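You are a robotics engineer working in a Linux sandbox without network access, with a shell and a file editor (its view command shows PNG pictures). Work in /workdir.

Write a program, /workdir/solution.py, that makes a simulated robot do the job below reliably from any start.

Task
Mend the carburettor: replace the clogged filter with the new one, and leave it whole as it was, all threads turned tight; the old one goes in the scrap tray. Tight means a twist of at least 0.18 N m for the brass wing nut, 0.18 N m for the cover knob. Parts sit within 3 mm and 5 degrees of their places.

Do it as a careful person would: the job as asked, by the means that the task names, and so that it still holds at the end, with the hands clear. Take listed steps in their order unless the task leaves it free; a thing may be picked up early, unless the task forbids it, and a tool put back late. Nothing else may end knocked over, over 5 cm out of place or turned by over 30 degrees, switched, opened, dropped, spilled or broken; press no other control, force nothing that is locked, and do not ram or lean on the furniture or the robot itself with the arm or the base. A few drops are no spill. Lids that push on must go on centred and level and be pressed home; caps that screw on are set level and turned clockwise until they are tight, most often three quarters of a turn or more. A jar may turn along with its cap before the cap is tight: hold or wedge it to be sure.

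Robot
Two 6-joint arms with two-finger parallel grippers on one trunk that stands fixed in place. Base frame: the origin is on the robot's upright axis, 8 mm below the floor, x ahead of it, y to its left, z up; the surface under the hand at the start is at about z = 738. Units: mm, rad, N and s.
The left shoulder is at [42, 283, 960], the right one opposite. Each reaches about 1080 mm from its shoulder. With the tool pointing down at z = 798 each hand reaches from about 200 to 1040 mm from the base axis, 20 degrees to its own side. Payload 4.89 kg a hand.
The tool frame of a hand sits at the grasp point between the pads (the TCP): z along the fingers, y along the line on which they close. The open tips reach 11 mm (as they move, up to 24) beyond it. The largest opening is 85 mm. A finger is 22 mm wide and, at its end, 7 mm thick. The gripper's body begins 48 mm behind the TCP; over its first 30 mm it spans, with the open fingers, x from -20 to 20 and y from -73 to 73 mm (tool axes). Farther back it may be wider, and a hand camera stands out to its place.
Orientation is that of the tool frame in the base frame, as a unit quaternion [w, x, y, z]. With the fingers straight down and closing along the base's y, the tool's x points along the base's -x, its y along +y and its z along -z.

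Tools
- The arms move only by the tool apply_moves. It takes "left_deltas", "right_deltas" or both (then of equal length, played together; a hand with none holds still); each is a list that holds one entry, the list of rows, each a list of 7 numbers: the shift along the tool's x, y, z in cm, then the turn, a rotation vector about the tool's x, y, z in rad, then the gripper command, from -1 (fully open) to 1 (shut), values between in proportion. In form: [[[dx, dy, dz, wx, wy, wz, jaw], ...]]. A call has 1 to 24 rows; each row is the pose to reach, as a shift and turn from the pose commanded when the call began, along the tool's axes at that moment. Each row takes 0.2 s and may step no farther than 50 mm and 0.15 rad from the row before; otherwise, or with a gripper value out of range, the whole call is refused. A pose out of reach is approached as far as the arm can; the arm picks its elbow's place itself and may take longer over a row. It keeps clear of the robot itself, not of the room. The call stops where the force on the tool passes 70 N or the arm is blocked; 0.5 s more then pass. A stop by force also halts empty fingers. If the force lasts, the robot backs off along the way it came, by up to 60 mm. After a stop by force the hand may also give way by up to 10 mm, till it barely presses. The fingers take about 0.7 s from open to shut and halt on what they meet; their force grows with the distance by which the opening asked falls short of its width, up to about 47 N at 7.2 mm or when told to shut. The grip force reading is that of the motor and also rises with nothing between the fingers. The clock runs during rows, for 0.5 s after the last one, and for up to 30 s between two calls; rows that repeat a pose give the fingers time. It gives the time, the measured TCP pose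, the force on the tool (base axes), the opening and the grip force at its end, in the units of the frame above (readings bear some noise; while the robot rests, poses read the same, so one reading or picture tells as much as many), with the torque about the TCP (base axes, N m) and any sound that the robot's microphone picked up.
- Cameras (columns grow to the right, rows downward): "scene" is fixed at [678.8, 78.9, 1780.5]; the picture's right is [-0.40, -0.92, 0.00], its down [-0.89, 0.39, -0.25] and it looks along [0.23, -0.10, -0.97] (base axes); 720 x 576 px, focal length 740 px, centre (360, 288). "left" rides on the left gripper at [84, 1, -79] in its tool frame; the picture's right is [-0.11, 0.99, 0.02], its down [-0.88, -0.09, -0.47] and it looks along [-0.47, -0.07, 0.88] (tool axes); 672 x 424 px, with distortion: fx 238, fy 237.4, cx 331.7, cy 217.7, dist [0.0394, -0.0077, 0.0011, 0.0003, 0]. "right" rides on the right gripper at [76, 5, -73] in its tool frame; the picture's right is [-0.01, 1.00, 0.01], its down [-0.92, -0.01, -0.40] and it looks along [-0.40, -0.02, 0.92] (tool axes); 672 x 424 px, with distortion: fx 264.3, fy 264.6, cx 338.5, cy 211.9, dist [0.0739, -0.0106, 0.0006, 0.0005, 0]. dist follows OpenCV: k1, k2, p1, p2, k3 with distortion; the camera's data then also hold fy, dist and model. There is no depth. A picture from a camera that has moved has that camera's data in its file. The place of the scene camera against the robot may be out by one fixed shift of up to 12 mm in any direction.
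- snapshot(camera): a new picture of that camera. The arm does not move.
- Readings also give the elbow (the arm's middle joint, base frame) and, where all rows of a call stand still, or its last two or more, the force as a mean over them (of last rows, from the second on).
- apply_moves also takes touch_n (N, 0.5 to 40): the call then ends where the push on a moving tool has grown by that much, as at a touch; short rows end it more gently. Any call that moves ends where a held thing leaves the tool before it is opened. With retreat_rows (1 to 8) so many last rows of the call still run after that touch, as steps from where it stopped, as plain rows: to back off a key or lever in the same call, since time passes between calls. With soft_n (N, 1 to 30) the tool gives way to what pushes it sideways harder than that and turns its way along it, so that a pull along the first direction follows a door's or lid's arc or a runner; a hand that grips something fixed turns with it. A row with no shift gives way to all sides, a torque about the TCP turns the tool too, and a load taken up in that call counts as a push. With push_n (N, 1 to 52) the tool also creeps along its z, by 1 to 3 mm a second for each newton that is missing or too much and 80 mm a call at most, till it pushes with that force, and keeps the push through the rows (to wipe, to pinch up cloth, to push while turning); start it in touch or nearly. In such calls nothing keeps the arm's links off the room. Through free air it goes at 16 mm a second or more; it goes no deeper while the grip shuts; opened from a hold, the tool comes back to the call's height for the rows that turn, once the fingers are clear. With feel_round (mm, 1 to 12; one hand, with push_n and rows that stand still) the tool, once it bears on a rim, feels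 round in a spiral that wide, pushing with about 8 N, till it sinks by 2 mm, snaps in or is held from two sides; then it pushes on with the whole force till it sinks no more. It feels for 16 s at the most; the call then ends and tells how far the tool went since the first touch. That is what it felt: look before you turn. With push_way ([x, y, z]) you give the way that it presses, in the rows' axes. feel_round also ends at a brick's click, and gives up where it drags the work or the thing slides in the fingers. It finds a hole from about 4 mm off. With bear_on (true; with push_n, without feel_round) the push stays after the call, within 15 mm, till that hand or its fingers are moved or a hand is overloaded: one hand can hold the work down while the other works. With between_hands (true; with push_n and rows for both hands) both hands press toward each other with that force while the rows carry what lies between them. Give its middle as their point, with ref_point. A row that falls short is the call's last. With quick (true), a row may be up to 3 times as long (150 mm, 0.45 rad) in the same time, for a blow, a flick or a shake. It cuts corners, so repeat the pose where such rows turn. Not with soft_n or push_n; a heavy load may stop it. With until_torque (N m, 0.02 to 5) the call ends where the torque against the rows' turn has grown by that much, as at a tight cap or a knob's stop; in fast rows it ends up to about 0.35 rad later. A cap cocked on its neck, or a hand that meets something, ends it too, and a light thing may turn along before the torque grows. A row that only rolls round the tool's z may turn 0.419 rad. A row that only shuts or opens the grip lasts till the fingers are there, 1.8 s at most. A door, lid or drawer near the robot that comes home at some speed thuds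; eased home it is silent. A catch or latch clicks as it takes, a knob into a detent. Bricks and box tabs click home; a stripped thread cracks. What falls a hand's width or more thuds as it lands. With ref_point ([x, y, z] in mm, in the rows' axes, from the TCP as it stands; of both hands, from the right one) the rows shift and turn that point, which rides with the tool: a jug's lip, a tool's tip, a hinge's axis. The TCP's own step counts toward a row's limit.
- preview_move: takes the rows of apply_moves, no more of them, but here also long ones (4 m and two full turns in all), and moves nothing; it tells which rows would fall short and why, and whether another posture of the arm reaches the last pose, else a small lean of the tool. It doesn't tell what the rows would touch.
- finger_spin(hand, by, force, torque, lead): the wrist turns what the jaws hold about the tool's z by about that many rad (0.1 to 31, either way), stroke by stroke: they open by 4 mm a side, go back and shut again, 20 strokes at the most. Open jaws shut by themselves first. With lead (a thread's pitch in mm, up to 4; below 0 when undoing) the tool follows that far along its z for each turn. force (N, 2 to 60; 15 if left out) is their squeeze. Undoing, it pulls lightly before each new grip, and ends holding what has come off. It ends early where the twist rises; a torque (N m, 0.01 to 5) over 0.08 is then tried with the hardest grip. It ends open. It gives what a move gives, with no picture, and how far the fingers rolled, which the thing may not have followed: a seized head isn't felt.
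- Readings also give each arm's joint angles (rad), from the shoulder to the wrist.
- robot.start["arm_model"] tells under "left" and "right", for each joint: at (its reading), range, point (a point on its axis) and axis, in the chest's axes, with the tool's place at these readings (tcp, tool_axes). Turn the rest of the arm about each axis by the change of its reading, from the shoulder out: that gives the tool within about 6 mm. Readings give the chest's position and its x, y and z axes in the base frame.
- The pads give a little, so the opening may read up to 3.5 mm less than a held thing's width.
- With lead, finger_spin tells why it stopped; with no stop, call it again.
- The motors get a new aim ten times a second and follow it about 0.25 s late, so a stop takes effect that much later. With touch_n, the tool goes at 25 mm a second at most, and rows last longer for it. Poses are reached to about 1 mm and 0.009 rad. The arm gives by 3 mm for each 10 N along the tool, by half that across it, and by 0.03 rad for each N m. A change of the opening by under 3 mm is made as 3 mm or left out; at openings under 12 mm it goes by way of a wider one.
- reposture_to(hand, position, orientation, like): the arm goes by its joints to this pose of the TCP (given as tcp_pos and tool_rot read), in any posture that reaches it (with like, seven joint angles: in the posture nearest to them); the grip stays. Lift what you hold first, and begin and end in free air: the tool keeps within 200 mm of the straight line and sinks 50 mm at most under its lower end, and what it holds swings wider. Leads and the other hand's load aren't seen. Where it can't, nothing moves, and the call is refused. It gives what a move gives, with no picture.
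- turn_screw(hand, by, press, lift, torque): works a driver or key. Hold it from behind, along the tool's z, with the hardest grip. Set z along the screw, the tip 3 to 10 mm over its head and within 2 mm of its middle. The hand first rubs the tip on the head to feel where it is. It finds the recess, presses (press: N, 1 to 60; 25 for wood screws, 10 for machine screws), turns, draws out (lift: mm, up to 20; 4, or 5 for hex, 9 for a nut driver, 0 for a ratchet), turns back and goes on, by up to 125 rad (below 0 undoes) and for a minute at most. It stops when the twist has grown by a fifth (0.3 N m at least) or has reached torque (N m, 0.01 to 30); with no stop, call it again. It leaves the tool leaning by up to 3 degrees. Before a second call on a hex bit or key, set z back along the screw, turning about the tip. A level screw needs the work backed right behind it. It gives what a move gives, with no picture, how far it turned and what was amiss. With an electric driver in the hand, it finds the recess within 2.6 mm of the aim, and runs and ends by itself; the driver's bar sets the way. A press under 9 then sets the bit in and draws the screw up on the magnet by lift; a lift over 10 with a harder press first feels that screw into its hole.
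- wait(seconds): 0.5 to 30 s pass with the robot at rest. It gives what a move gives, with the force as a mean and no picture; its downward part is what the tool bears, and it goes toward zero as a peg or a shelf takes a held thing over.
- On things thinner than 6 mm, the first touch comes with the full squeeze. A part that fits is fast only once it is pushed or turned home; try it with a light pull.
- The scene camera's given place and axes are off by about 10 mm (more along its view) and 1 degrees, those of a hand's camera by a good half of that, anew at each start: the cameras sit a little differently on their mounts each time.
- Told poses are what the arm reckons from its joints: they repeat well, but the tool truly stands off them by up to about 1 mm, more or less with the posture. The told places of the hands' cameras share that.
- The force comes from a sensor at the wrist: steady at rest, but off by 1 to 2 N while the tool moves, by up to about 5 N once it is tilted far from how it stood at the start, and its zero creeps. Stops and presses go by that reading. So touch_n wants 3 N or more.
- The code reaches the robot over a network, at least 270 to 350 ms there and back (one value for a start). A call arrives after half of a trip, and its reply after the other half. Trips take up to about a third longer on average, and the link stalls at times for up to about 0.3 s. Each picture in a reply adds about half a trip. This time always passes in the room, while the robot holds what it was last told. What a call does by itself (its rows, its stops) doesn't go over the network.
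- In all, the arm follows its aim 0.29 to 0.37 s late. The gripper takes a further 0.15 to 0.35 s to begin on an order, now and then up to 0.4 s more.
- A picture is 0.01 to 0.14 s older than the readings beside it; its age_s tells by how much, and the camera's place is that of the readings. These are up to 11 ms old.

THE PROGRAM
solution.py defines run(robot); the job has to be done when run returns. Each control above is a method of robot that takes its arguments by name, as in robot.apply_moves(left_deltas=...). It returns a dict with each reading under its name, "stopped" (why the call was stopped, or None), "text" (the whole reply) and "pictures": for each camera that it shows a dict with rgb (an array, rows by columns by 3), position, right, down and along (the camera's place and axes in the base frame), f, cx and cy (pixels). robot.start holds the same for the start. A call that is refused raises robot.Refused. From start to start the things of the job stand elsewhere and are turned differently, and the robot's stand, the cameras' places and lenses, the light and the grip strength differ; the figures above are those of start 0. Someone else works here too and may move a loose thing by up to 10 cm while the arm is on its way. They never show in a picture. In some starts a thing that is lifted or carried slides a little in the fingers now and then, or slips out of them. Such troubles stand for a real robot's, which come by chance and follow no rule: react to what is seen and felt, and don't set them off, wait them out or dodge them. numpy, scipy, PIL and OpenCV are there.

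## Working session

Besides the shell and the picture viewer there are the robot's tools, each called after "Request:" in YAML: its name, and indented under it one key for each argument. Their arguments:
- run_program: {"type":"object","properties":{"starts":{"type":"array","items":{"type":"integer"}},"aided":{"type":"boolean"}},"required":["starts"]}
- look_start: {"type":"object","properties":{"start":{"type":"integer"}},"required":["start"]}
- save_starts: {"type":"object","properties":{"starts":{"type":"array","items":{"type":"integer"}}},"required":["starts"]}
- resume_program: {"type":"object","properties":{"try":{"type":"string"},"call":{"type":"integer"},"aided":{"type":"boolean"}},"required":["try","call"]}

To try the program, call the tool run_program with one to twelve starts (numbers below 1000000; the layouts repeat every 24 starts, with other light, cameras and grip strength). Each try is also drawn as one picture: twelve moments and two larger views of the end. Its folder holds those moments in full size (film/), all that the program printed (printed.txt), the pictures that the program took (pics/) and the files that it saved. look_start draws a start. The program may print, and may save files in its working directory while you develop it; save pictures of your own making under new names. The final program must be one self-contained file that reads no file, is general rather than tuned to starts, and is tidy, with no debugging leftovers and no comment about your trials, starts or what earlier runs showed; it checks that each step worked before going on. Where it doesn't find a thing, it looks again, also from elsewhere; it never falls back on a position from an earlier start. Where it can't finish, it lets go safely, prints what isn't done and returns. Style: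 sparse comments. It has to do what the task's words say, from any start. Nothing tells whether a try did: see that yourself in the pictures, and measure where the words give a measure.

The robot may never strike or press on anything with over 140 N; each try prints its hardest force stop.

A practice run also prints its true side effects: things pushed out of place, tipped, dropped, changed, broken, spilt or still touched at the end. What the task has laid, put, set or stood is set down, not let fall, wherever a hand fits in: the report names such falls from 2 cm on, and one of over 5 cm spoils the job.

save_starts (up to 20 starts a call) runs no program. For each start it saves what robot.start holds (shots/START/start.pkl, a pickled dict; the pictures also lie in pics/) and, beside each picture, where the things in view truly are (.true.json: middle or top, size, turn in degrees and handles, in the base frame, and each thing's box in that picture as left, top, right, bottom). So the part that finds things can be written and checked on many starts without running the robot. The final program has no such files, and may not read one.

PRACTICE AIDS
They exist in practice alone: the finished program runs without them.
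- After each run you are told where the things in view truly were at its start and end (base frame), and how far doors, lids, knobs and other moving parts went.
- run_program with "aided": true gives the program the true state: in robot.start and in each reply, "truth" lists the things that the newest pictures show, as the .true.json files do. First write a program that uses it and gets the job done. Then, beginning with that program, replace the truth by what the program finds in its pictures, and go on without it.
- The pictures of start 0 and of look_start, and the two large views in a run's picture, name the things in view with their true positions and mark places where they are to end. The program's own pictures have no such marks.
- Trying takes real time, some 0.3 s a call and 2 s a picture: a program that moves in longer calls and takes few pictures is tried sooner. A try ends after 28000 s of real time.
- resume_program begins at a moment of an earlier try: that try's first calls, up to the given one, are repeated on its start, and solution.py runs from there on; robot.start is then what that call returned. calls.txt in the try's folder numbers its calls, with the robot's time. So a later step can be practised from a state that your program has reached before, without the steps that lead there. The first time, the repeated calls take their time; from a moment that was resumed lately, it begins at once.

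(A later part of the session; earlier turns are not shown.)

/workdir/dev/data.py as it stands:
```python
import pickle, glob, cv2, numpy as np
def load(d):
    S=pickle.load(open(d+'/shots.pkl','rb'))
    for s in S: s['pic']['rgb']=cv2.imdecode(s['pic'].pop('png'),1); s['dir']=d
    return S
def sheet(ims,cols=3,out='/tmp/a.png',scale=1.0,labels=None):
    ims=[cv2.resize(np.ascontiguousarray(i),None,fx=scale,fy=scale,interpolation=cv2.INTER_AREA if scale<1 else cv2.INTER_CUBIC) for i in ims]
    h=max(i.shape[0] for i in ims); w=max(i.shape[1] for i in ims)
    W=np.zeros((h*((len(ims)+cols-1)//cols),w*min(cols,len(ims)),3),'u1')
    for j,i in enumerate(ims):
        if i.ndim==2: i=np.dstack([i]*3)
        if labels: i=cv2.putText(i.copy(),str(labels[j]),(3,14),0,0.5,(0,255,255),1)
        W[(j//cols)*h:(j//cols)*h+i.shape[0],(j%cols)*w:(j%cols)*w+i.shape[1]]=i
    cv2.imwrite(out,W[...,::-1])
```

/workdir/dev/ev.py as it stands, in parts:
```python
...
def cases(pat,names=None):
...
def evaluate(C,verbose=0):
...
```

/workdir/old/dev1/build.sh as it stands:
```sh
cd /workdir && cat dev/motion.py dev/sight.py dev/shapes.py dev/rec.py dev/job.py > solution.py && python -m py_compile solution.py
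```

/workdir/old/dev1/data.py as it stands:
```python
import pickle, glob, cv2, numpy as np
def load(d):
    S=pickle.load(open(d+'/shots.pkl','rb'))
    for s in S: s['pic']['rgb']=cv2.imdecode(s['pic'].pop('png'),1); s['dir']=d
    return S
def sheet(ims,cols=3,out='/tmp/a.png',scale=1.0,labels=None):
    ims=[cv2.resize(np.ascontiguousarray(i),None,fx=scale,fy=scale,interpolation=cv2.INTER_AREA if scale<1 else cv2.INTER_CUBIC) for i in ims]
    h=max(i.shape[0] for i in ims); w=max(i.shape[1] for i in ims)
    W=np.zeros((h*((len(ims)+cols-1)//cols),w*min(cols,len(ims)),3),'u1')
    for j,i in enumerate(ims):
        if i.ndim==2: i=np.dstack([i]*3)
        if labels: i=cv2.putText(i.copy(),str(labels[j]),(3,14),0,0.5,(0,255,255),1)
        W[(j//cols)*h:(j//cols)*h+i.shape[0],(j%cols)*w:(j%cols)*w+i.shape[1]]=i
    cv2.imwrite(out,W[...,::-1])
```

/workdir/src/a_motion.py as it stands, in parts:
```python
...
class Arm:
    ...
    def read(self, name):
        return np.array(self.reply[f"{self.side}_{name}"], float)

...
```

```bash
cd /workdir && sed -n 1,330p src/e_job.py
```

```text
# The job

SHORTEST_THREAD = {"nut": 6.5, "knob": 4.5}
HALF_STROKE = {"nut": np.pi / 2, "knob": 2.7}
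TIGHT = 0.38
TILTS = {"old filter": [0, 0.25, np.pi / 2], "new filter": [0, 0.25, np.pi / 2], "plate": [0, 0.3],
         "nut": [0, 0.6, 1.68, 2.2, np.pi], "cover": [0, 0.25, np.pi / 2, np.pi], "knob": [0, 0.85, np.pi / 2]}
CAMERA_SPREAD = [4, 4, 4, 0.008, 0.008, 0.008, 1, 1, 0.005]


def redness(view):
    red, green, blue = np.moveaxis(view.rgb, -1, 0)
    return ramp(red / (np.maximum(green, blue) + 8), 1.7, 2.3)


def circles(views, thing, radii, z):
    """Brightness along circles about the thing's axis, one row for each radius."""
    angle, radius = np.meshgrid(np.arange(0, TURN, 0.1), radii)
    points = thing.outward(np.dstack([radius * np.cos(angle), radius * np.sin(angle), np.full_like(angle, z)]))
    return np.hstack([sample(view.shades, view.project(points))[..., 2] for view in views])


def right_side_up(views, thing):
    """The outlines of plate and knob are alike either way up; the plate's ring and the knob's hole tell."""
    flipped = thing.moved(turn=thing.rot[:, 0] * np.pi)
    if thing.name == "plate":
        shade = circles(views, thing, np.arange(10, 23, 0.5), 7)
        lines = np.percentile(np.abs(shade[:-6] - 2 * shade[3:-3] + shade[6:]), 70, axis=1)
        return thing if lines.max() > 2.2 * (lines.min() + 0.005) else flipped
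    if thing.name == "knob" and thing.tilt < 0.5:
        flipped = flipped.moved(thing.rot[:, 2] * 7.5 * thing.scale)
        hole, rim = np.median(circles(views, flipped, [1.2, 6], 0), 1)
        return flipped if hole < rim - 0.15 else thing
    return thing


def resting_poses(name, scale, tilt):
    """The ways in which a part may lie at this tilt, over the origin."""
    upright = Thing(name, np.zeros(3), scale=scale)
    starts, yaws = (upright.spins(np.pi / 2), np.arange(24) * TURN / 24) if tilt % np.pi else (upright.spins(), [0])
    poses = [start.moved(turn=[0, tilt, 0]).moved(turn=UP * yaw) for start, yaw in product(starts, yaws)]
    if "filter" in name:  # Its ends are alike; the nearer one counts as its top.
        poses = [pose for pose in poses if pose.rot[0, 2] < 0.01]
    return [pose.moved(-pose.ground) for pose in poses]


class Job:
    def __init__(self, robot):
        self.robot = robot
        self.arms = [Arm(robot, "left"), Arm(robot, "right")]
        self.overhead = Camera(robot, "scene")
        self.bench = Bench()
        self.threads = {}
        self.first_views = []
        self.busy = None
        self.confirmed = None  # a part that a search found just where a single look had missed it
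        self.attempt = 0

    # Getting about

    def nearest(self, point):
        return min(self.arms, key=lambda arm: apart(arm.base, point))

    def use(self, arm):
        """Draws back the other arm, or both."""
        other = self.busy
        if other and other is not arm:
            self.rise(other)
            other.go_home()
        self.busy = arm

    def clear_height(self, arm):
        """Height of the TCP at which the hand and its load pass over everything."""
        highest = self.bench.level(CROWN + 6 if "knob" in self.bench.mounted else STUD)[2]
        return highest + 15 + max(20, arm.pos[2] - arm.load.ground[2] if arm.held else 0)

    def rise(self, arm):
        if arm.aim[2] < self.clear_height(arm) - 3:
            arm.move(at_height(arm.aim, self.clear_height(arm)))

    def travel(self, arm, pos, yaw, lean=0.0, opening=None):
        self.use(arm)
        if apart(pos, arm.aim) > 25 or abs(yaw - arm.yaw) + abs(lean - arm.lean) > 0.5:
            self.rise(arm)
            over = at_height(pos, max(pos[2], self.clear_height(arm)))
            swing = yaw - arm.heading(pos) - arm.twist
            if abs(swing) > 0.7 and not arm.held:
                if abs(arm.lean) > 0.05:
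                    arm.move(lean=0)
                arm.roll(arm.twist + arm.heading(pos) - yaw)
            elif abs(swing) > 0.7 and max(abs(lean), abs(arm.lean)) > 0.4 and arm.reaches(over, yaw, 0):
                arm.move(over, arm.heading(pos) + arm.twist, 0)
                arm.roll(arm.yaw - yaw)
            arm.move(over, yaw, lean, opening)
        miss = np.linalg.norm(pos - arm.aim) + 30 * (abs(yaw - arm.yaw) + abs(lean - arm.lean))
        if miss > 2 or opening not in (None, arm.opening):
            arm.move(pos, yaw, lean, opening)

    # Looking

    def survey(self, aside=0):
        """Views of the whole bench, from the hands and from overhead."""
        views = []
        for arm in self.arms:
            pos = np.array([680 - 40 * aside, arm.sign * (220 + 80 * aside), 1080])
            self.travel(arm, pos, 0.0, -0.5, 85)
            views.append(arm.camera.look(6))
        self.use(None)
        return [*views, self.overhead.look()]

    def get_bearings(self):
        bench, views = self.bench, self.survey(self.attempt % 3)
        covers = [point for _, point in sightings(views, "cover", 38, AHEAD[2] + np.arange(70, 140, 10))
                  if apart(point, self.nearest(point).base) < 980]
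        if not covers:
            raise Trouble("the carburettor is not in sight")
        bench.base = Thing("base", at_height(covers[0], AHEAD[2]))
        for arm in sorted(self.arms, key=lambda arm: apart(arm.base, covers[0])):
            self.calibrate(arm, arm is self.nearest(covers[0]))
        views = self.first_views = self.survey(self.attempt % 3)
        middle = bench.level(105)
        for _, point in sightings(views[2:], "cover", 38, [middle[2]])[:1]:
            if apart(point, middle) < 60:
                self.overhead.fix[:3] += views[2].told_axes @ (middle - point)
                views[2].adjust(self.overhead.fix)
        bench.map_room(views)
        bench.map_tray(views)
        filters = self.glimpses(views, "new filter")
        if not filters:
            raise Trouble("the new filter is not in sight")
        bench.note(Thing("new filter", at_height(filters[0], bench.table + 5), scale=bench.scale))

    def calibrate(self, arm, first):
        """Views the carburettor from all round and fits both it and the camera; the first hand also feels its top."""
        guess, crown = self.bench.base, self.bench.level(CROWN) + UP * self.bench.mounted["knob"]
        back = at_height(unit(arm.base[:2] - crown[:2]), 0)
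        views = []
        for inward, twist, lean in [(90, 0, 0), *((0, twist, 0) for twist in TWISTS[::3]), (0, 2.7, 0.5)]:
            pos = crown + inward * back + (50 + inward / 4) * UP
            self.travel(arm, pos, arm.heading(pos) + arm.sign * twist, lean, 85)
            views.append(arm.camera.look(6))

        def build(values):
            for view in views:
                view.adjust(values[:9])
            scale, slack = guess.scale + values[12], self.bench.mounted["knob"] + values[13]
            foot = crown + values[9:12] - UP * (CROWN * scale + slack)
            return [Thing("cover", foot + UP * SEAT["cover"] * scale, scale=scale),
                    Thing("base", foot, spin(UP * values[14]), scale),
                    Thing("knob", foot + UP * (SEAT["knob"] * scale + slack), spin(UP * values[15]), scale)]

        spread = [*CAMERA_SPREAD, 30, 30, 15 * first, 0.05 * first, 1.5 * first, 9, 9]
        values = fit(views, lambda v: build(v)[:1], spread, [40, 25, 12, 6], images=[redness(v) for v in views])[0]
        for n, name in ((1, "base"), (2, "knob")):
            things = build(values)
            values[13 + n] = max(things[n].spins(0.07), key=lambda thing: sum(
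                likeness(view, thing, others=things[:2 - n], span=2.5)[0, 0] for view in views)).yaw
            values, shares, _ = fit(views, lambda v: build(v)[:n + 1], spread, [6, 3, 2, 1.5], values)
        if shares.mean(1).min() < 0.45:
            raise Trouble("the views of the carburettor do not agree")
        if first:
            crown[2] = self.feel(arm, build(values)[2].top)
            values[11] = spread[11] = 0
            values = fit(views, build, spread, [4, 2, 1.5], values)[0]
            self.bench.base = build(values)[1]
            self.bench.mounted["knob"] += values[13]
        arm.camera.fix = values[:9]

    def feel(self, arm, point):
        """Height of the surface that was seen at the point."""
        pos = point + UP * tip_length(0)
        self.travel(arm, pos + 25 * UP, arm.heading(pos), 0, 0)
        arm.grip(0)
        if not (arm.move(pos + 4 * UP, touch_n=3) or arm.move(pos - 6 * UP, step=0.8, touch_n=3)):
            raise Trouble("the fingers did not meet the knob")
        return arm.pos[2] - tip_length(0)

    def track(self, view, *loads):
        """Follows the carburettor by its base plate."""
        bench, spread = self.bench, [3, 3, 0, 0, 0, 0.06]
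        others = [*bench.scenery(), *loads]
        base, quality = refine([view], bench.base, spread, others)
        if quality < 0.55:
            base, quality = recognise([view], bench.base.spins(0.1), lattice(105, step=3.5), spread, others)
        if quality > 0.55:
            bench.base = base

    def match(self, views, guess):
        """The part near where it is expected, with the quality of the match."""
        others = [self.bench.body]
        if guess.name in TALL or apart(guess.pos, self.bench.base.pos) > 5:
            guesses = guess.spins() if guess.tilt < 0.4 else [guess]
            return recognise(views, guesses, lattice(16), [3, 3, 0.7, 0.02, 0.02, 0.2], others)
        shifts = lattice(0, np.arange(-4, 5) if guess.name in SHORTEST_THREAD else [0])
        return recognise(views, guess.spins(), shifts, [0.3, 0.3, 3 if len(shifts) > 1 else 0.7, 0, 0, 0.2], others)

    def locate(self, arm, name):
        view = arm.camera.look()
        if name in self.bench.mounted:
            self.track(view)
        thing, quality = self.match([view], self.bench.where(name))
        if quality < 0.35:
            if name == self.confirmed and name in self.bench.loose:
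                return self.bench.loose[name]
            raise Trouble(f"the {name} is not where it was")
        self.bench.note(thing)
        return thing.levelled()

    def inspect(self, arm):
        """Sees how the part now sits in the fingers."""
        view = arm.camera.look()
        thing, quality = recognise([view], [arm.held.carried(*view.tool)], lattice(0, np.arange(-12, 2)),
                                   [1, 0.3, 3, 0.01, 0.03, 0.2], [self.bench.body], tool_frame(arm.yaw))
        if quality < 0.35 or thing.tilt > 0.13:
            raise Trouble(f"the {thing.name} has shifted in the fingers")
        arm.held = thing.gripped(*view.tool)
        self.track(view, thing)

    def glimpses(self, views, name, top=70):
        """Places round the carburettor that show the part's colour."""
        bench = self.bench
        radius, heights = max(13, bench.seated(name).radius), bench.table + np.arange(8, top, 12)
        others = [thing for thing in bench.loose.values() if thing.name != name]
        return [point for _, point in sightings(views, name, radius, heights)
                if apart(point, bench.base.pos) < 550 and apart(point, self.nearest(point).base) < 1100
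                and all(apart(point, thing.middle) > thing.radius for thing in others)]

    def examine(self, name, spot):
        """Views a spot from three sides and gives the part, however it lies, with the quality of the match."""
        bench, arm, views = self.bench, self.nearest(spot), []
        cloud = bench.obstacles(name).data
        pos = at_height(spot, cloud[apart(cloud, spot) < 120, 2].max(initial=bench.table + 75) + 35)
        for twist in np.copysign(2.1, arm.twist) * np.array([1, 0, -1]):
            self.travel(arm, pos, arm.heading(pos) + twist, 0, 85)
            views.append(arm.camera.look(3))
        found = []
        if apart(spot, bench.base.pos) < 100:
            self.track(views[1])
            for z in (0, 7) if name in SHORTEST_THREAD else (0,):
                found.append(self.match(views, Thing(name, bench.level(SEAT[name]) + z * UP, scale=bench.scale)))
        points = [point for point in self.glimpses(views, name, 150) if apart(point, spot) < 160][:3]
        if all(apart(point, spot) > 10 for point in points):
            points.append(spot)
        for point, tilt in product(points, TILTS[name]):
            guesses = [pose.moved(at_height(point, bench.table)) for pose in resting_poses(name, bench.scale, tilt)]
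            floors = np.arange(-4, 125 if apart(point, bench.base.pos) < 50 else 13, 4)
            thing, quality = recognise(views, guesses, lattice(18, floors, 3), [5, 5, 5, 0.1, 0.1, 0.2],
                                       bench.scenery(name))
            thing = right_side_up(views, thing)
            found.append((thing, quality * (thing.ground[2] > bench.table - 4)))
        return max(found, key=lambda entry: entry[1])

    def search(self, name):
        """Finds a part again: where it was last, or where the bench looks different than at first."""
        last = self.bench.where(name)

        def spots():
            yield last.middle
            views = self.survey(self.attempt // 3)
            for view, before in zip(views, self.first_views):
                view.keep_changes(before)
            yield from self.glimpses(views, name)[:4]

        for spot in spots():
            thing, quality = self.examine(name, spot)
            if quality > 0.4 and apart(thing.middle, spot) > 40:
                thing, quality = self.examine(name, thing.middle)
            if quality > (0.42 if name in TALL else 0.5):
                self.confirmed = name if apart(thing.middle, last.middle) < 3 else None
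                return self.bench.note(thing)
        raise Trouble(f"the {name} is not to be found")

    # Handling

    def approach(self, arm, name, goal=None):
        """Sets the open fingers round the part, once it is seen to stay put."""
        thing, settled = self.bench.where(name), False
        for _ in range(5):
            grasp = self.bench.grasp(arm, thing, goal)
            if not grasp:
                raise Trouble(f"the {arm.side} hand does not get at the {name}")
            self.travel(arm, grasp.pos + 40 * UP, grasp.yaw, grasp.lean, gape(grasp.width))
            if settled:
                break
            before, thing = thing, self.locate(arm, name)
            settled = apart(before.middle, thing.middle) < 4
        if not settled or arm.move(grasp.pos + 2 * UP, grasp.yaw, grasp.lean, touch_n=6):
            raise Trouble(f"the fingers did not get round the {name}")
        arm.move(arm.aim + grasp.pos - arm.pos)
        arm.width = grasp.width
        before, thing = thing, self.locate(arm, name)
        if apart(before.middle, thing.middle) > 4:
            raise Trouble(f"the {name} has moved")
        return thing

    def take(self, arm, thing):
        self.confirmed = None
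        if abs(arm.grip(arm.squeeze) + 1 - arm.width) > 3:
            raise Trouble(f"the fingers did not close on the {thing.name}")
        held = thing.gripped(arm.pos, arm.rot)
        axis = held.rot[:, 2]
        arm.held = held.moved([0, -held.middle[1], 0], np.cross(axis, axis * [1, 0, 1]))
        self.bench.loose.pop(thing.name, None)

    def let_go(self, arm):
        thing, arm.held = arm.load, None
        self.bench.note(thing)
        arm.grip(gape(arm.width))

    def handiest(self, name, goal=None):
        """The arm that best takes the part and brings it to the goal, if one does."""
        thing = self.bench.where(name)
        grasps = {arm: self.bench.grasp(arm, thing, goal) for arm in self.arms}
        point = thing.pos if goal is None else goal
        return min((arm for arm in self.arms if grasps[arm]), default=None,
                   key=lambda arm: grasps[arm].cost + apart(arm.base, point) / 100)

    def pick(self, name, goal=None):
        arm = self.handiest(name, goal)
        if not arm:
            raise Trouble(f"no hand gets at the {name}")
        self.take(arm, self.approach(arm, name, goal))
        self.lift_off(arm)
        return arm

    def fetch(self, name, goal):
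        """Takes the part upright for the goal; it is righted or handed on by way of the bench if need be."""
        for _ in range(4):
```

```bash
cd /workdir && sed -n 331,700p src/e_job.py; cat dev/build.sh dev/drops.py dev/ed.py
```

```text
            if self.bench.where(name).tilt < 0.07 and self.handiest(name, goal):
                return self.pick(name, goal)
            self.park(self.pick(name))
        raise Trouble(f"no hand can bring the {name} to its place")

    def lift_off(self, arm):
        """Draws the held part straight up if it is on the stud."""
        load, begin = arm.load, arm.aim
        way = self.bench.level(STUD)[2] + 8 - load.pos[2]
        if apart(load.pos, self.bench.base.pos) < 16 and way > 0 and arm.move(begin + way * UP, touch_n=9):
            arm.move(begin, touch_n=9)
            self.let_go(arm)
            raise Trouble(f"the {load.name} catches on the stud")
        self.bench.forget(load.name)

    def carry(self, arm, goal, above, lean):
        twist = arm.yaw - arm.heading(arm.load.pos)
        pose = self.bench.delivery(arm, self.bench.obstacles(point=goal), arm.held, goal, twist, lean, arm.width)
        if not pose:
            raise Trouble(f"the {arm.side} hand does not get the {arm.held.name} to its place")
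        self.travel(arm, pose[0] + above * UP, pose[1], lean)

    def lower(self, arm, z):
        """Lowers the held part until it bears on something; gives its height over z."""
        if not arm.move(arm.aim + UP * (z - 10 - arm.load.ground[2]), step=3.5, touch_n=3.5):
            raise Trouble(f"nothing bears the {arm.held.name}")
        return arm.load.ground[2] - z

    def set_down(self, arm, place):
        name, slide = arm.held.name, self.lower(arm, place[2])
        if slide > 16:
            self.bench.room[apart(GRID, place) < 60] = 0
            raise Trouble(f"something is in the way of the {name}")
        arm.held = arm.load.moved(-slide * UP).gripped(arm.pos, arm.rot)
        self.let_go(arm)
        arm.move(arm.aim + 40 * UP)
        if self.bench.where(name).tilt > 0.2 or arm.lean > 0.8:
            self.search(name)
        else:
            self.locate(arm, name)

    def park(self, arm):
        place = self.bench.parking(self.arms)
        self.carry(arm, place, 30, np.clip(righted(arm.load, arm.yaw, arm.lean), LEANS[0], LEANS[-1]))
        self.set_down(arm, place)

    def steer(self, arm, point):
        """Brings a point of the tool's frame over the stud, sinking by up to 4.5 mm."""
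        for _ in range(3):
            miss = at_height(self.bench.base.pos - arm.pos - arm.rot @ point, 0)
            if np.linalg.norm(miss) < 0.3:
                break
            arm.move(arm.aim + miss - 1.5 * UP)

    def put_on(self, name):
        """Brings the part over the stud and lowers it until it rests."""
        bench = self.bench
        arm = self.fetch(name, bench.level(STUD))
        for _ in range(3):
            self.carry(arm, bench.level(STUD), 13, arm.lean)
            self.inspect(arm)
            if apart(arm.load.pos, bench.base.pos) < 10 and arm.load.pos[2] > bench.level(STUD)[2] + 7:
                break
        rest = bench.level(SEAT[name])[2] + self.threads.get(name, 0)
        self.steer(arm, arm.held.pos)
        if name in TALL and not arm.move(arm.aim + UP * (rest + 24 - arm.load.pos[2]), touch_n=5):
            self.inspect(arm)
            self.steer(arm, arm.held.top if name == "cover" else arm.held.pos)
        leeway = np.clip((bench.level(STUD)[2] - rest) / 2, 2, 4)
        for attempt in range(4):
            if self.lower(arm, rest) < leeway:
                return self.let_go(arm)
            self.inspect(arm)
            if arm.load.pos[2] - rest < leeway:
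                return self.let_go(arm)
            if attempt % 2:
                arm.press(8, feel_round=4)
            else:
                arm.move(arm.aim + 7 * UP)
                self.steer(arm, arm.held.top if name == "cover" else arm.held.pos)
        raise Trouble(f"the {name} does not go over the stud")

    # Threads

    @contextmanager
    def steadied(self):
        """The idle hand holds the carburettor down by its base plate meanwhile."""
        helper = next(arm for arm in self.arms if arm is not self.busy)
        way = self.bench.steadying(helper)
        if not way:
            yield
            return
        start, pos, yaw, lean = way
        try:
            helper.roll(helper.yaw - helper.heading(helper.aim) - yaw + helper.heading(pos), opening=0)
            helper.move(start, yaw, lean)
            helper.move(pos + 10 * UP)
            if not helper.move(pos - 8 * UP, step=3, touch_n=5):
                raise Trouble("the fingers did not meet the base plate")
            helper.press(20, bear_on=True)
            yield
        finally:
            if helper.aim[2] < start[2]:
                helper.move(helper.aim + 10 * UP)
                helper.move(start)
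            helper.go_home()

    def regrip(self, arm, name, twist, look):
        """Opens and turns the wrist to about this twist; with a look, centres the fingers on the part anew."""
        turn = arm.twist - twist
        if name == "nut":
            turn = min((t for t in (-np.pi, 0, np.pi) if abs(arm.twist - t) < 2.7), key=lambda t: abs(t - turn))
        arm.roll(turn, opening=gape(arm.width - 7))
        if not look:
            return None
        thing = self.locate(arm, name)
        yaw = arm.yaw + (wrap(thing.yaw - arm.yaw, np.pi) if name == "nut" else 0)
        miss = grasp_point(self.bench.seated(name), HOLDS[name][0], yaw, 0, 0) - arm.pos
        if np.linalg.norm(miss) > 6:
            raise Trouble("the carburettor has moved")
        if np.linalg.norm(miss) > 0.8 or abs(yaw - arm.yaw) > 0.2:
            arm.move(arm.aim + miss, yaw, 0)
        return thing

    def comes_free(self, arm, thing):
        """Tries the nut or knob with a light pull."""
        self.take(arm, thing)
        low, begin = arm.pos[2], arm.aim
        if not arm.move(begin + 5 * UP, step=2, touch_n=3.5) and arm.pos[2] > low + 3.5:
            return True
        arm.move(begin)
        arm.held = None
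        return False

    def unscrew(self, name):
        bench, arm, half = self.bench, self.nearest(self.bench.base.pos), HALF_STROKE[name]
        self.approach(arm, name)
        turns = 0
        with self.steadied():
            for stroke in range(30):
                near = max(turns, bench.mounted[name]) + 2 * half / TURN > SHORTEST_THREAD[name]
                thing = self.regrip(arm, name, -half, near or stroke % 3 == 0)
                turn = max(half - arm.twist, 1.3)
                arm.roll(-turn, -turn / TURN, arm.squeeze, 0.4 if stroke else 0.15)
                turns += turn / TURN
                bench.mounted[name] += turn / TURN
                if near and self.comes_free(arm, thing.moved(UP * turn / TURN, UP * turn)):
                    break
            else:
                raise Trouble(f"the {name} does not come off")
        self.threads[name] = bench.mounted[name]
        self.lift_off(arm)
        return arm

    def tighten(self, arm, name):
        """Turns on in small steps; true once the thread is tight."""
        self.regrip(arm, name, 1.0, True)
        zero, twists = arm.read("moment")[2], [0, 0]
        arm.grip(0)
        while min(twists[-2:]) < TIGHT and len(twists) < (22 if max(twists) > TIGHT / 2 else 12):
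            arm.roll(0.08)
            twists.append(arm.read("moment")[2] - zero)
        return sorted(twists)[-2] > 0.72 * TIGHT

    def screw_on(self, name):
        bench, arm, half = self.bench, self.nearest(self.bench.base.pos), HALF_STROKE[name]
        self.approach(arm, name)
        with self.steadied():
            for stroke in range(30):
                self.regrip(arm, name, half - 0.3, stroke % 3 == 0)
                turn = max(half + arm.twist, 0.3)
                step = 0.25 if bench.mounted[name] < turn / TURN + 1 else 0.4
                if not arm.roll(turn, turn / TURN, arm.squeeze, step, until_torque=0.15):
                    bench.mounted[name] -= turn / TURN
                elif self.tighten(arm, name):
                    return arm.grip(gape(arm.width))
        raise Trouble(f"the {name} does not get tight")

    # Steps

    def take_off(self, name):
        if name in self.bench.mounted:
            self.park(self.unscrew(name) if name in SHORTEST_THREAD else self.pick(name))
        elif apart(self.bench.where(name).middle, self.bench.base.pos) < 120:
            self.park(self.pick(name))

    def scrap(self, name):
        bench = self.bench

        def inside():
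            thing = bench.where(name)
            depth = bench.tray.flat[apart(GRID, thing.middle).argmin()]
            return depth > thing.radius and thing.ground[2] < bench.table + 12

        bench.map_tray(self.survey(self.attempt % 3))
        if inside():
            return
        place = bench.tray_place(self.nearest(GRID.reshape(-1, 3)[bench.tray.argmax()]))
        arm = self.fetch(name, place)
        self.carry(arm, place, 36, arm.lean)
        if bench.tray_moved(arm.camera.look()):
            raise Trouble("the scrap tray has moved")
        self.set_down(arm, place)
        if bench.tray_moved(arm.camera.look()) or not inside():
            raise Trouble(f"the {name} is not in the scrap tray")

    def put_back(self, name):
        bench = self.bench
        if name == "new filter" and not self.attempt:
            self.search(name)
        if name not in bench.mounted:
            self.put_on(name)
        if name in SHORTEST_THREAD:
            self.screw_on(name)
        arm = self.busy
        arm.move(arm.aim + 30 * UP)
        miss = self.locate(arm, name).pos - bench.level(SEAT[name])
        if np.linalg.norm(miss) > 2.7:
            self.take_off(name)
            raise Trouble(f"the {name} did not sit in its place")

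    def free_hands(self):
        """Sets down what is held and draws the open fingers up."""
        arm = self.busy
        if not arm:
            return
        arm.resync()
        if arm.dropped:
            self.bench.note(arm.dropped)
            arm.dropped = None
        if arm.held:
            self.lift_off(arm)
            self.park(arm)
        elif arm.width and arm.opening < gape(arm.width):
            arm.grip(gape(arm.width))
        self.rise(arm)

    def withdraw(self):
        self.free_hands()
        self.use(None)

    def persist(self, step, *names):
        """Runs a step; after trouble, frees the hands, finds the part again and starts the step anew."""
        for self.attempt in range(7):
            try:
                if self.attempt:
                    self.free_hands()
                    for name in names:
                        self.search(name)
                step(*names)
                return True
            except (Trouble, self.robot.Refused) as trouble:
                print(f"Trouble: {trouble}")
        return False

    def work(self):
        parts = ["knob", "cover", "nut", "plate"]
        steps = [(self.get_bearings,), *((self.take_off, name) for name in parts), (self.scrap, "old filter"),
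                 *((self.put_back, name) for name in ("new filter", *parts[::-1]))]
        while steps and self.persist(*steps[0]):
            del steps[0]
        self.persist(self.withdraw)
        for step, *names in steps:
            print("Not done:", step.__name__.replace("_", " "), *names)
        if not steps:
            print("The filter is changed, both threads are tight, and the old filter is in the scrap tray.")


def run(robot):
    Job(robot).work()
cd /workdir && cat src/*.py dev/rec.py dev/hooks.py $* > solution.py && python -m py_compile solution.py && python -m pyflakes solution.py 2>/dev/null | head

_carry = Job.carry; DROPPED = set(); RNG = []
def carry(s, arm, goal, above, lean):
    if not RNG: RNG.append(np.random.default_rng(int(sum(s.robot.start['left_tcp_pos']) * 10)))
    rng = RNG[0]; name = arm.held.name; key = STACK[0]
    if name not in DROPPED and key not in DROPPED and (DROPPED.add(key) or rng.random() < (0.3 if 'take_off' in key else 0.45) * DROP.get(name, 1)):
        DROPPED.add(name); s.rise(arm)
        lean0 = arm.lean; share = rng.uniform(0, 0.85) if 'put_back' in key else rng.uniform(0.1, 0.9)
        pos = arm.aim + at_height(goal - arm.load.pos, 0) * share
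        tip = rng.uniform(-0.6, 1.0) if rng.random() < 0.75 else lean0
        log('DROP', name, share, tip)
        arm.move(pos + 15 * UP, arm.heading(pos) + arm.twist, tip)
        arm.grip(gape(arm.width))
    return _carry(s, arm, goal, above, lean)
Job.carry = carry
DROP = {'nut': 1.7, 'knob': 1.7}
import glob
def rep(old,new):
    hits=[p for p in glob.glob('/workdir/src/*.py')+['/workdir/dev/rec.py','/workdir/dev/hooks.py'] for _ in range(open(p).read().count(old))]
    assert len(hits)==1,(hits,old)
    s=open(hits[0]).read(); open(hits[0],'w').write(s.replace(old,new))
def swap(start,end,new):
    hits=[p for p in glob.glob('/workdir/src/*.py') if start in open(p).read()]
    assert len(hits)==1,(hits,start)
    s=open(hits[0]).read(); a=s.index(start); b=s.index(end,a+1); open(hits[0],'w').write(s[:a]+new+s[b:])
```

```bash
cd /workdir && cat dev/rec.py dev/hooks.py dev/ev.py dev/evcal.py dev/sum.py dev/story.py
```

```text
import pickle, time
np.set_printoptions(suppress=True, precision=2, linewidth=200)
LOG = open('log.txt', 'w')
def log(*a): print(*a, file=LOG, flush=True)
class Rec:
    """Development wrapper: logs calls and stores what each picture was taken with."""
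    def __init__(s, robot):
        s.r = robot; s.start = robot.start; s.Refused = robot.Refused
        s.h = 'left'; s.last = robot.start; s.shots = []; s.tag = ''; s.n = 0; s.T = {}; s.shown = {}; s.news = []
        s.note(robot.start)
        for c in robot.start.get('pictures', {}): s.store(c, robot.start)
    def note(s, r):
        for t in r.get('truth', []):
            k = t['name'] + ('/top' if 'top' in t else ''); o = s.shown.get(k); s.T[k] = t
            if all(x in t for x in ('centre', 'yaw', 'tilt', 'foot_top_z')) and (o is None or np.abs(np.subtract(o['centre'], t['centre'])).max() > 0.5 or abs(o['tilt'] - t['tilt']) > 0.5 or abs(o['yaw'] - t['yaw']) > 1.5):
                s.shown[k] = t; s.news.append('      T %s %s yaw %d tilt %d %s' % (k, [int(v) for v in t['centre']], t['yaw'], t['tilt'], [int(v) for v in t['foot_top_z']]))
    def flush(s):
        for n in s.news: log(n)
        s.news = []
    def store(s, c, r):
        p = dict(r['pictures'][c]); p['png'] = cv2.imencode('.png', p.pop('rgb'))[1]
        s.shots.append(dict(n=s.n, cam=c, tag=s.tag, pic=p, truth=r.get('truth'), T=dict(s.T),
                            state={k: v for k, v in s.last.items() if k not in ('pictures', 'text', 'truth')}))
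    def snapshot(s, camera):
        r = s.r.snapshot(camera=camera); s.n += 1; s.note(r); s.store(camera, r)
        log('   #%d snap %s %s (shot %d)' % (s.n, camera, s.tag, len(s.shots) - 1)); s.flush()
        return r
    def __getattr__(s, name):
        f = getattr(s.r, name)
        def call(**kw):
            r = f(**kw); s.n += 1; s.last = r; s.note(r)
            h = s.h = 'left' if 'left_deltas' in kw else 'right' if 'right_deltas' in kw else s.h
            rows = kw.get(h + '_deltas', [[[0] * 7]])[0]
            extra = [x[:150] for x in r['text'].split('\n') if not x.startswith(('left_', 'right_', 'chest', 'clock', 'left joints', 'right joints'))]
            if 'clock' in r:
                log('   #%d t%.0f %s %s n%d' % (s.n, r['clock'], h[0], '' if name == 'apply_moves' else name, len(rows)), np.array(rows[-1]) * [10, 10, 10, 1, 1, 1, 1], {k: v for k, v in kw.items() if 'deltas' not in k} or '',
                  'p', r[h + '_tcp_pos'], 'q6', r[h + '_joint angles'][6], 'F', r.get(h + '_mean force', r[h + '_wrist_force']), 'M', r[h + '_moment'], 'g', r[h + '_finger_gap'], r[h + '_grasp_force'], extra or ''); s.flush()
            return r
        return call
    def save(s): pickle.dump(s.shots, open('shots.pkl', 'wb'))

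import traceback
def brief(x):
    if isinstance(x, Thing): return '<%s %s tilt %.2f yaw %.2f>' % (x.name, x.pos.round(1), x.tilt, x.yaw)
    if isinstance(x, Arm): return x.side
    if isinstance(x, View): return 'v%d' % getattr(x, 'shot', -1)
    if isinstance(x, (tuple, list)): return '(' + ' '.join(brief(y) for y in x[:8]) + ')'
    if isinstance(x, (float, np.floating)): return '%.2f' % x
    return str(x).replace('\n', ' ')
STACK = []
def hook(owner, name, enter=False, args=True):
    f = owner[name] if isinstance(owner, dict) else getattr(owner, name)
    def g(*a, **k):
        text = name + (brief(a[1:]) if args else '')
        if enter: log('>' * (len(STACK) + 1), text)
        STACK.append(text)
        try: r = f(*a, **k)
        except Exception as e:
            if not hasattr(e, 'told'): e.told = 1; log('TROUBLE', type(e).__name__, e, 'in', STACK)
            raise
        finally: STACK.pop()
        if r is not None: log('=', text, brief(r))
        return r
    g.__name__ = name
    owner.__setitem__(name, g) if isinstance(owner, dict) else setattr(owner, name, g)
for n in 'fetch get_bearings take_off scrap put_back search examine pick park put_on unscrew screw_on tighten free_hands calibrate survey approach inspect'.split(): hook(Job, n, True)
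for n in 'feel lower glimpses match locate track'.split(): hook(Job, n)
for n in 'tray_moved tray_place parking steadying'.split(): hook(Bench, n)
_refine, _fit, _look = refine, fit, Camera.look
def refine(*a, **k):
    r = _refine(*a, **k)
    if not STACK[-1].startswith('match'): log('  refine', brief(r))
    return r
def fit(*a, **k):
    r = _fit(*a, **k)
    if len(a[0]) > 4: log('  fit', brief(r[0]), brief(r[1].mean(0)), brief(r[1].mean(1)))
    return r
def look(s, margin=1.5, picture=None):
    s.robot.tag = ' '.join(STACK[-2:])
    v = _look(s, margin, picture)
    if picture is None:
        th = lambda t: t and dict(name=t.name, pos=t.pos, rot=t.rot, scale=t.scale); b = JOB.bench; v.shot = len(s.robot.shots) - 1
        s.robot.shots[-1].update(fix=s.fix.copy(), wood=s.wood, tool=s.arm and v.tool, held=s.arm and s.arm.held and th(s.arm.load), mounted=dict(b.mounted), base=th(b.base), loose={k: th(t) for k, t in b.loose.items()}, stack=list(STACK))
    return v
Camera.look = look
def run(robot):
    global JOB
    rec = Rec(robot); JOB = Job(rec)
    try: JOB.work()
    except Exception: print(traceback.format_exc()[-900:]); log(traceback.format_exc())
    finally:
        log('END cpu', time.process_time()); rec.snapshot(camera='scene'); rec.save()
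exec(open('/workdir/dev/off.py').read())
import sys,collections
def cases(pat,names=None):
    for d in [x[:-10] for x in sorted(glob.glob('runs/%s_*/shots.pkl'%pat))]:
        S=load(d)
        for k,s in enumerate(S):
            if not s.get('stack') or not s.get('truth'): continue
            top=s['stack'][-1]
            if top.startswith('inspect'): kind,name='held',s['held']['name']
            elif top.startswith('locate'):
                name=top[top.index(' ')+1:-1]; kind='mounted' if name in s['mounted'] else 'loose'
            else: continue
            if names and name not in names: continue
            tt=[x for x in s['truth'] if x['name']==TRUE[name] and 'tilt' in x]
            if not tt or tt[0]['tilt']>3: continue
            s['id']='%s:%d'%(d.split('/')[1].replace('_start','/'),k)
            yield s,kind,name,tru(s,name)
class FakeCam:
    def __init__(s,v): s.v=v
    def look(s,*a): return s.v
def mkjob(s):
    j=Job.__new__(Job); b=j.bench=Bench(); b.base=TH(s['base']); b.mounted=dict(s['mounted']); b.loose={k:TH(t) for k,t in s['loose'].items()}; j.threads={}; j.attempt=0
    return j
def one(s,kind,name,t,v,rng):
    j=mkjob(s); b=j.bench
    if kind=='held':
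        h=TH(s['held']); h=h.moved(UP*(t.pos[2]-h.pos[2]+rng.uniform(-0.7,3)))
        yaw=np.arctan2(-s['tool'][1][0,1],s['tool'][1][1,1])
        return recognise([v],[h],lattice(0,np.arange(-12,2)),[1,0.3,3,0.01,0.03,0.2],[b.body],tool_frame(yaw))
    g=b.where(name)
    if apart(g.pos,t.pos)>14: return None,0
    if name not in SHORTEST_THREAD and kind=='mounted': b.mounted[name]=0
    if kind=='mounted': j.track(v)
    return j.match([v],b.where(name))
def evaluate(C,verbose=0):
    R=collections.defaultdict(list); rng=np.random.default_rng(0); out=[]
    for s,kind,name,t in C:
        v=V(s); f,q=one(s,kind,name,t,v,rng)
        if f is None: continue
        yaw=np.arctan2(-s['tool'][1][0,1],s['tool'][1][1,1]); e=(f.middle-t.middle)@(tool_frame(yaw)*[1,1,-1])
        R[name,kind].append([*e,f.tilt,q]); out.append((s,kind,name,t,f,q,e))
    for k in sorted(R):
        a=np.array(R[k]); print('%-11s %-8s n%3d'%(*k,len(a)),'mean',a[:,:3].mean(0).round(1),'sd',a[:,:3].std(0).round(2),'max',np.abs(a[:,:3]).max(0).round(1),'tilt %.3f'%a[:,3].max(),'q',np.percentile(a[:,4],[0,5,50]).round(2))
    return out
def show(out,key,n=12,z=1.4,half=130):
    o=sorted(out,key=key)[:n]
    sheet([draw(V(s),[f],z=z,half=half,others=[mkjob(s).bench.body]) for s,kind,name,t,f,q,e in o],4,labels=['%s q%.2f %s'%(s['id'],q,e.round(1)) for s,kind,name,t,f,q,e in o])
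exec(open('/workdir/dev/ev.py').read())
import re,types
if sys.argv[1]=='0': contrast=lambda n,s:np.linalg.norm(s,axis=-1)
_fit=fit
def fit(*a,**k):
    global SH
    r=_fit(*a,**k); SH=r[1]; return r
for d in [x[:-10] for x in sorted(glob.glob('runs/%s_*/shots.pkl'%sys.argv[2]))]:
    S=load(d); L=[s for s in S if 'calibrate' in s['tag']][:7]; j=mkjob(L[0]); it=iter(L)
    j.travel=lambda *a,**k:None; z=float(re.search(r'= feel.* ([\d.]+)\n',open(d+'/log.txt').read())[1]); j.feel=lambda *a:z
    arm=types.SimpleNamespace(base=np.zeros(3),sign=1,heading=lambda p:0,camera=types.SimpleNamespace(look=lambda m:V(next(it),m)))
    j.calibrate(arm,True); t=L[-1]['T']['mower carburettor']; b=j.bench.base
    print(d[-7:],(b.pos-[*t['centre'][:2],t['foot_top_z'][0]]).round(1),'stud top %.1f'%(b.pos[2]+146*b.scale-t['foot_top_z'][1]),'%.4f'%b.scale,SH.mean(0),'%.2f'%SH.mean(1).min())
import sys,glob,re,pickle,numpy as np
for d in sorted(glob.glob('/workdir/runs/%s_*'%sys.argv[1]),key=lambda d:int(d.split('start')[-1])):
    L=open(d+'/log.txt').read().split('\n'); T={}; out=[]; first={}; tw=[]; on=False; step=''; ev=[]
    def off(n):
        c=T['mower carburettor']; t=T[n]; return '%s(%d,%d,t%d,z%d)'%(n.split()[-1][:3],t[0]-c[0],t[1]-c[1],t[4],round(t[5]-c[5]-{'filter':51.85,'plate':103.6,'nut':111.8,'cover':51.85,'knob':135}[n.split()[-1]]*(c[6]-c[5])/146))
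    N={'new filter':'new filter','plate':'filter end plate','nut':'brass wing nut','cover':'air filter cover','knob':'cover knob'}
    for l in L:
        m=re.match(r'      T (.*?) (\[.*)',l)
        if m: T[m[1]]=[int(x) for x in re.findall(r'-?\d+',m[2])]; first.setdefault(m[1],T[m[1]])
        if l.startswith('> put_back(cover') and T and not out: out=[off(N[n]) for n in('new filter','plate','nut')]
        if re.match('>+ tighten',l): on=True; tw.append([])
        if l.startswith('= tighten'): on=False
        m=re.search(r'M \[.*?, .*?, (.*?)\]',l)
        if on and m: tw[-1].append(float(m[1]))
    if T and out:
        out+=[off(N[n]) for n in('cover','knob')]; c,f=T['mower carburettor'],first['mower carburettor']
        out.append('carb(%d,%d,y%d) covyaw %d'%(c[0]-f[0],c[1]-f[1],c[3]-f[3],(T[N['cover']][3]-c[3]+180)%360-180))
    print(d.split('/')[-1],*out,'tw',[(len(t),sorted(t)[-2],max(t)) for t in tw],'holds',sum(l.startswith('= steadying') for l in L),'low',sum(l.startswith('= lower') for l in L),'tr',sum(l.startswith('TROUBLE') for l in L))
import sys,re
TRUE = {"old filter": "clogged filter", "new filter": "new filter", "plate": "filter end plate", "nut": "brass wing nut", "cover": "air filter cover", "knob": "cover knob"}
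run=sys.argv[1]; lim=int(sys.argv[2])
for a in sys.argv[3:]:
    s,name=a.split(':'); name=name.replace('_',' '); T=None; shown=None; out=[]; on=False
    for i,l in enumerate(open(f'/workdir/runs/{run}_start{s}/log.txt'),1):
        l=re.sub(' +',' ',l.strip())
        if l.startswith('T '+TRUE[name]): T=l[len(TRUE[name])+3:]
        m=re.search(r'\(shot (\d+)',l)
        if m: shot=m[1]
        if l.startswith('TROUBLE') and name in l: on=True
        if on and name in l and l.startswith(('TROUBLE','= examine','= pick')):
            l=re.sub(r" in \[.*'(\w+)\(.*",r' @\1',l).replace('TROUBLE Trouble','!!').replace(name+' ','')
            l=re.sub(r'(\d\d+|\d(?=\.\d?[ \]]))\.\d*',r'\1',l)
            out.append('%d s%s %s %s'%(i,shot,l,'  TRUE '+T if T!=shown else '')); shown=T
    print('==',a); print('\n'.join(out[:lim]))
```

View /workdir/start0/pics/000_scene.png

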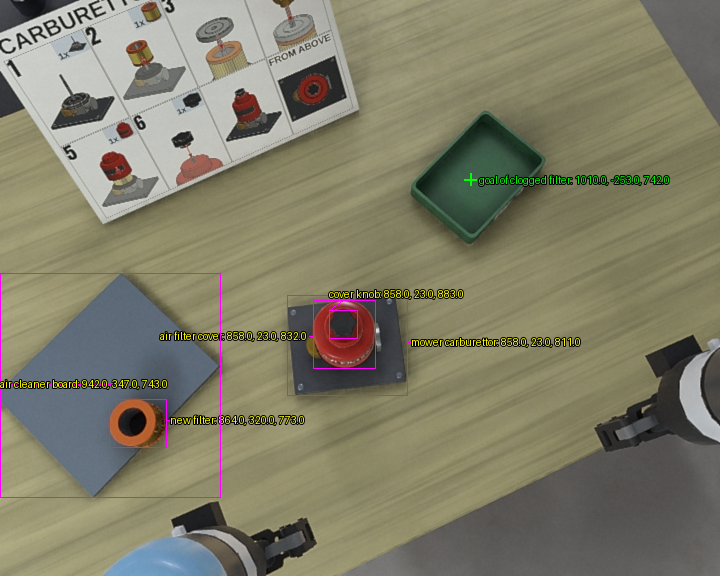

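```bash
cd /workdir && cat dev/off.py; (timeout 500 python dev/evcal.py 1 027 > /tmp/cal.txt 2>&1 &) ; cat > /tmp/k.py <<'E'
exec(open('/workdir/dev/ev.py').read())
C=list(cases('027',['knob']))
out=evaluate(C)
E
timeout 550 python /tmp/k.py; cat /tmp/cal.txt
```

```text
import sys; sys.path.insert(0,'/workdir/dev')
from data import *
import time
for f in ('a_motion','b_shapes','c_sight','d_bench','e_job'): exec(open(f'/workdir/src/{f}.py').read())
np.set_printoptions(suppress=True,precision=2,linewidth=200)
TRUE = {"old filter": "clogged filter", "new filter": "new filter", "plate": "filter end plate", "nut": "brass wing nut", "cover": "air filter cover", "knob": "cover knob","base": "mower carburettor", "tray": "scrap tray"}
SEAT = {"old filter": 51.85, "new filter": 51.85, "plate": 103.6, "nut": 111.8, "cover": 51.85, "knob": 135.0}
def toolof(st,h): return np.array(st[h+'_tcp_pos']),Rotation.from_quat(np.roll(st[h+'_tool_rot'],-1)).as_matrix()
def startview(pic,st,h):
    v=View(pic)
    if h!='scene': v.mask_fingers(*toolof(st,h),st[h+'_finger_gap'],6)
    p=v.project(lattice(200,[730],10)[None]*[1,2,1]+[850,0,0]); v.wood=np.median(sample(v.shades,p)[sample(v.clear,p)>0],0)
    return v
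def V(s,margin=1.5):
    v=View(s['pic'],s['fix'],s['wood']); s['tool'] and v.mask_fingers(*s['tool'],s['state'][s['cam']+'_finger_gap'],margin); return v
def TH(d): return Thing(d['name'],d['pos'],d['rot'],d['scale'])
def tru(s,name):
    t=[x for x in s['truth'] if x['name']==TRUE[name] and 'centre' in x]
    t=t[0] if t else s['T'].get(TRUE[name])
    return t and Thing(name,at_height(t['centre'],t['foot_top_z'][0]),spin(UP*np.radians(t['yaw'])),s['base']['scale'])
def load2(d):
    S=load(d); runs=sorted(glob.glob('runs/02[01]_*'))
    if d not in runs: return S
    W={s['cam']:startview(s['pic'],s['state'],s['cam']).wood for s in S[:3]}
    Y=pickle.load(open('/workdir/dev/caly.pkl','rb'))[1][2*runs.index(d):][:2]
    cams=[[s['cam'] for s in S if s['tag']==t][0] for t in ('cal','cal2')]
    for s in S:
        s['wood']=W[s['cam']]
        if 'fix' in s:
            y,foot,st=Y[cams.index(s['cam'])]; s['fix']=y[:9]; s['dz']=foot[2]-s['base']['pos'][2]; s['s0']=s['base']['scale']
            s['base']=dict(s['base'],pos=at_height(s['base']['pos'],foot[2]),scale=st)
    return S
def draw(v,things,z=3,half=100,others=()):
    c=v.project(things[0].middle).round().astype(int); o=c-half
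    im=cv2.warpAffine(v.rgb,np.array([[z,0,-o[0]*z],[0,z,-o[1]*z]],float),(int(2*half*z),)*2,flags=cv2.INTER_CUBIC).clip(0,255).astype('u1')
    for t in things:
        for p in v.edges(t,[*things,*others])[1]: cv2.circle(im,tuple(((p-o)*z*16).astype(int).tolist()),12,(0,255,255),-1,cv2.LINE_AA,4)
    return im
knob        held     n  1 mean [ 0.8  0.3 -0.8] sd [0. 0. 0.] max [0.8 0.3 0.8] tilt 0.006 q [0.98 0.98 0.98]
knob        loose    n 19 mean [-7.5  1.5 -1.2] sd [7.78 4.12 0.7 ] max [24.5 14.5  1.9] tilt 0.006 q [0.21 0.23 0.38]
knob        mounted  n 88 mean [ 0.1  0.  -0.4] sd [0.5  0.46 0.62] max [1.8 1.6 1.8] tilt 0.000 q [0.84 0.86 0.94]
```

```bash
cd /workdir && cat > /tmp/k.py <<'E'
exec(open('/workdir/dev/ev.py').read())
C=[c for p in ('026','027') for c in cases(p,['knob']) if c[1]!='mounted']
out=evaluate(C)
for s,kind,name,t,f,q,e in out:
    if q<0.7: print(s['id'],kind,'%.2f'%q,e.round(1))
E
timeout 550 python /tmp/k.py; cat /tmp/cal.txt
```

```text
knob        held     n 12 mean [ 0.2 -0.2 -0.2] sd [0.42 0.6  0.86] max [0.8 1.3 2.1] tilt 0.025 q [0.83 0.83 0.98]
knob        loose    n 50 mean [-2.7  0.6 -0.4] sd [6.08 2.67 1.01] max [24.5 14.5  2. ] tilt 0.011 q [0.21 0.31 0.94]
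027/75:34 loose 0.39 [-9.7 -0.3 -1.6]
027/75:35 loose 0.36 [-9.2 -0.1 -1.5]
027/75:39 loose 0.44 [-10.1  -0.4  -1.8]
027/75:40 loose 0.33 [-8.9 -0.2 -1.8]
027/75:44 loose 0.44 [-9.8 -0.5 -1.6]
027/75:45 loose 0.32 [-8.7 -0.5 -1.7]
027/75:49 loose 0.38 [-9.8 -0.3 -1.4]
027/75:50 loose 0.37 [-8.8 -0.1 -1.4]
027/75:51 loose 0.21 [-24.    8.7  -1.5]
027/75:55 loose 0.35 [-10.   -0.3  -1.7]
027/75:56 loose 0.34 [-8.8 -0.3 -1.8]
027/75:57 loose 0.29 [-24.5   8.8  -1.9]
027/75:73 loose 0.38 [-9.6 -0.5 -1.2]
027/75:74 loose 0.23 [ 7.2 14.5 -1.1]
```

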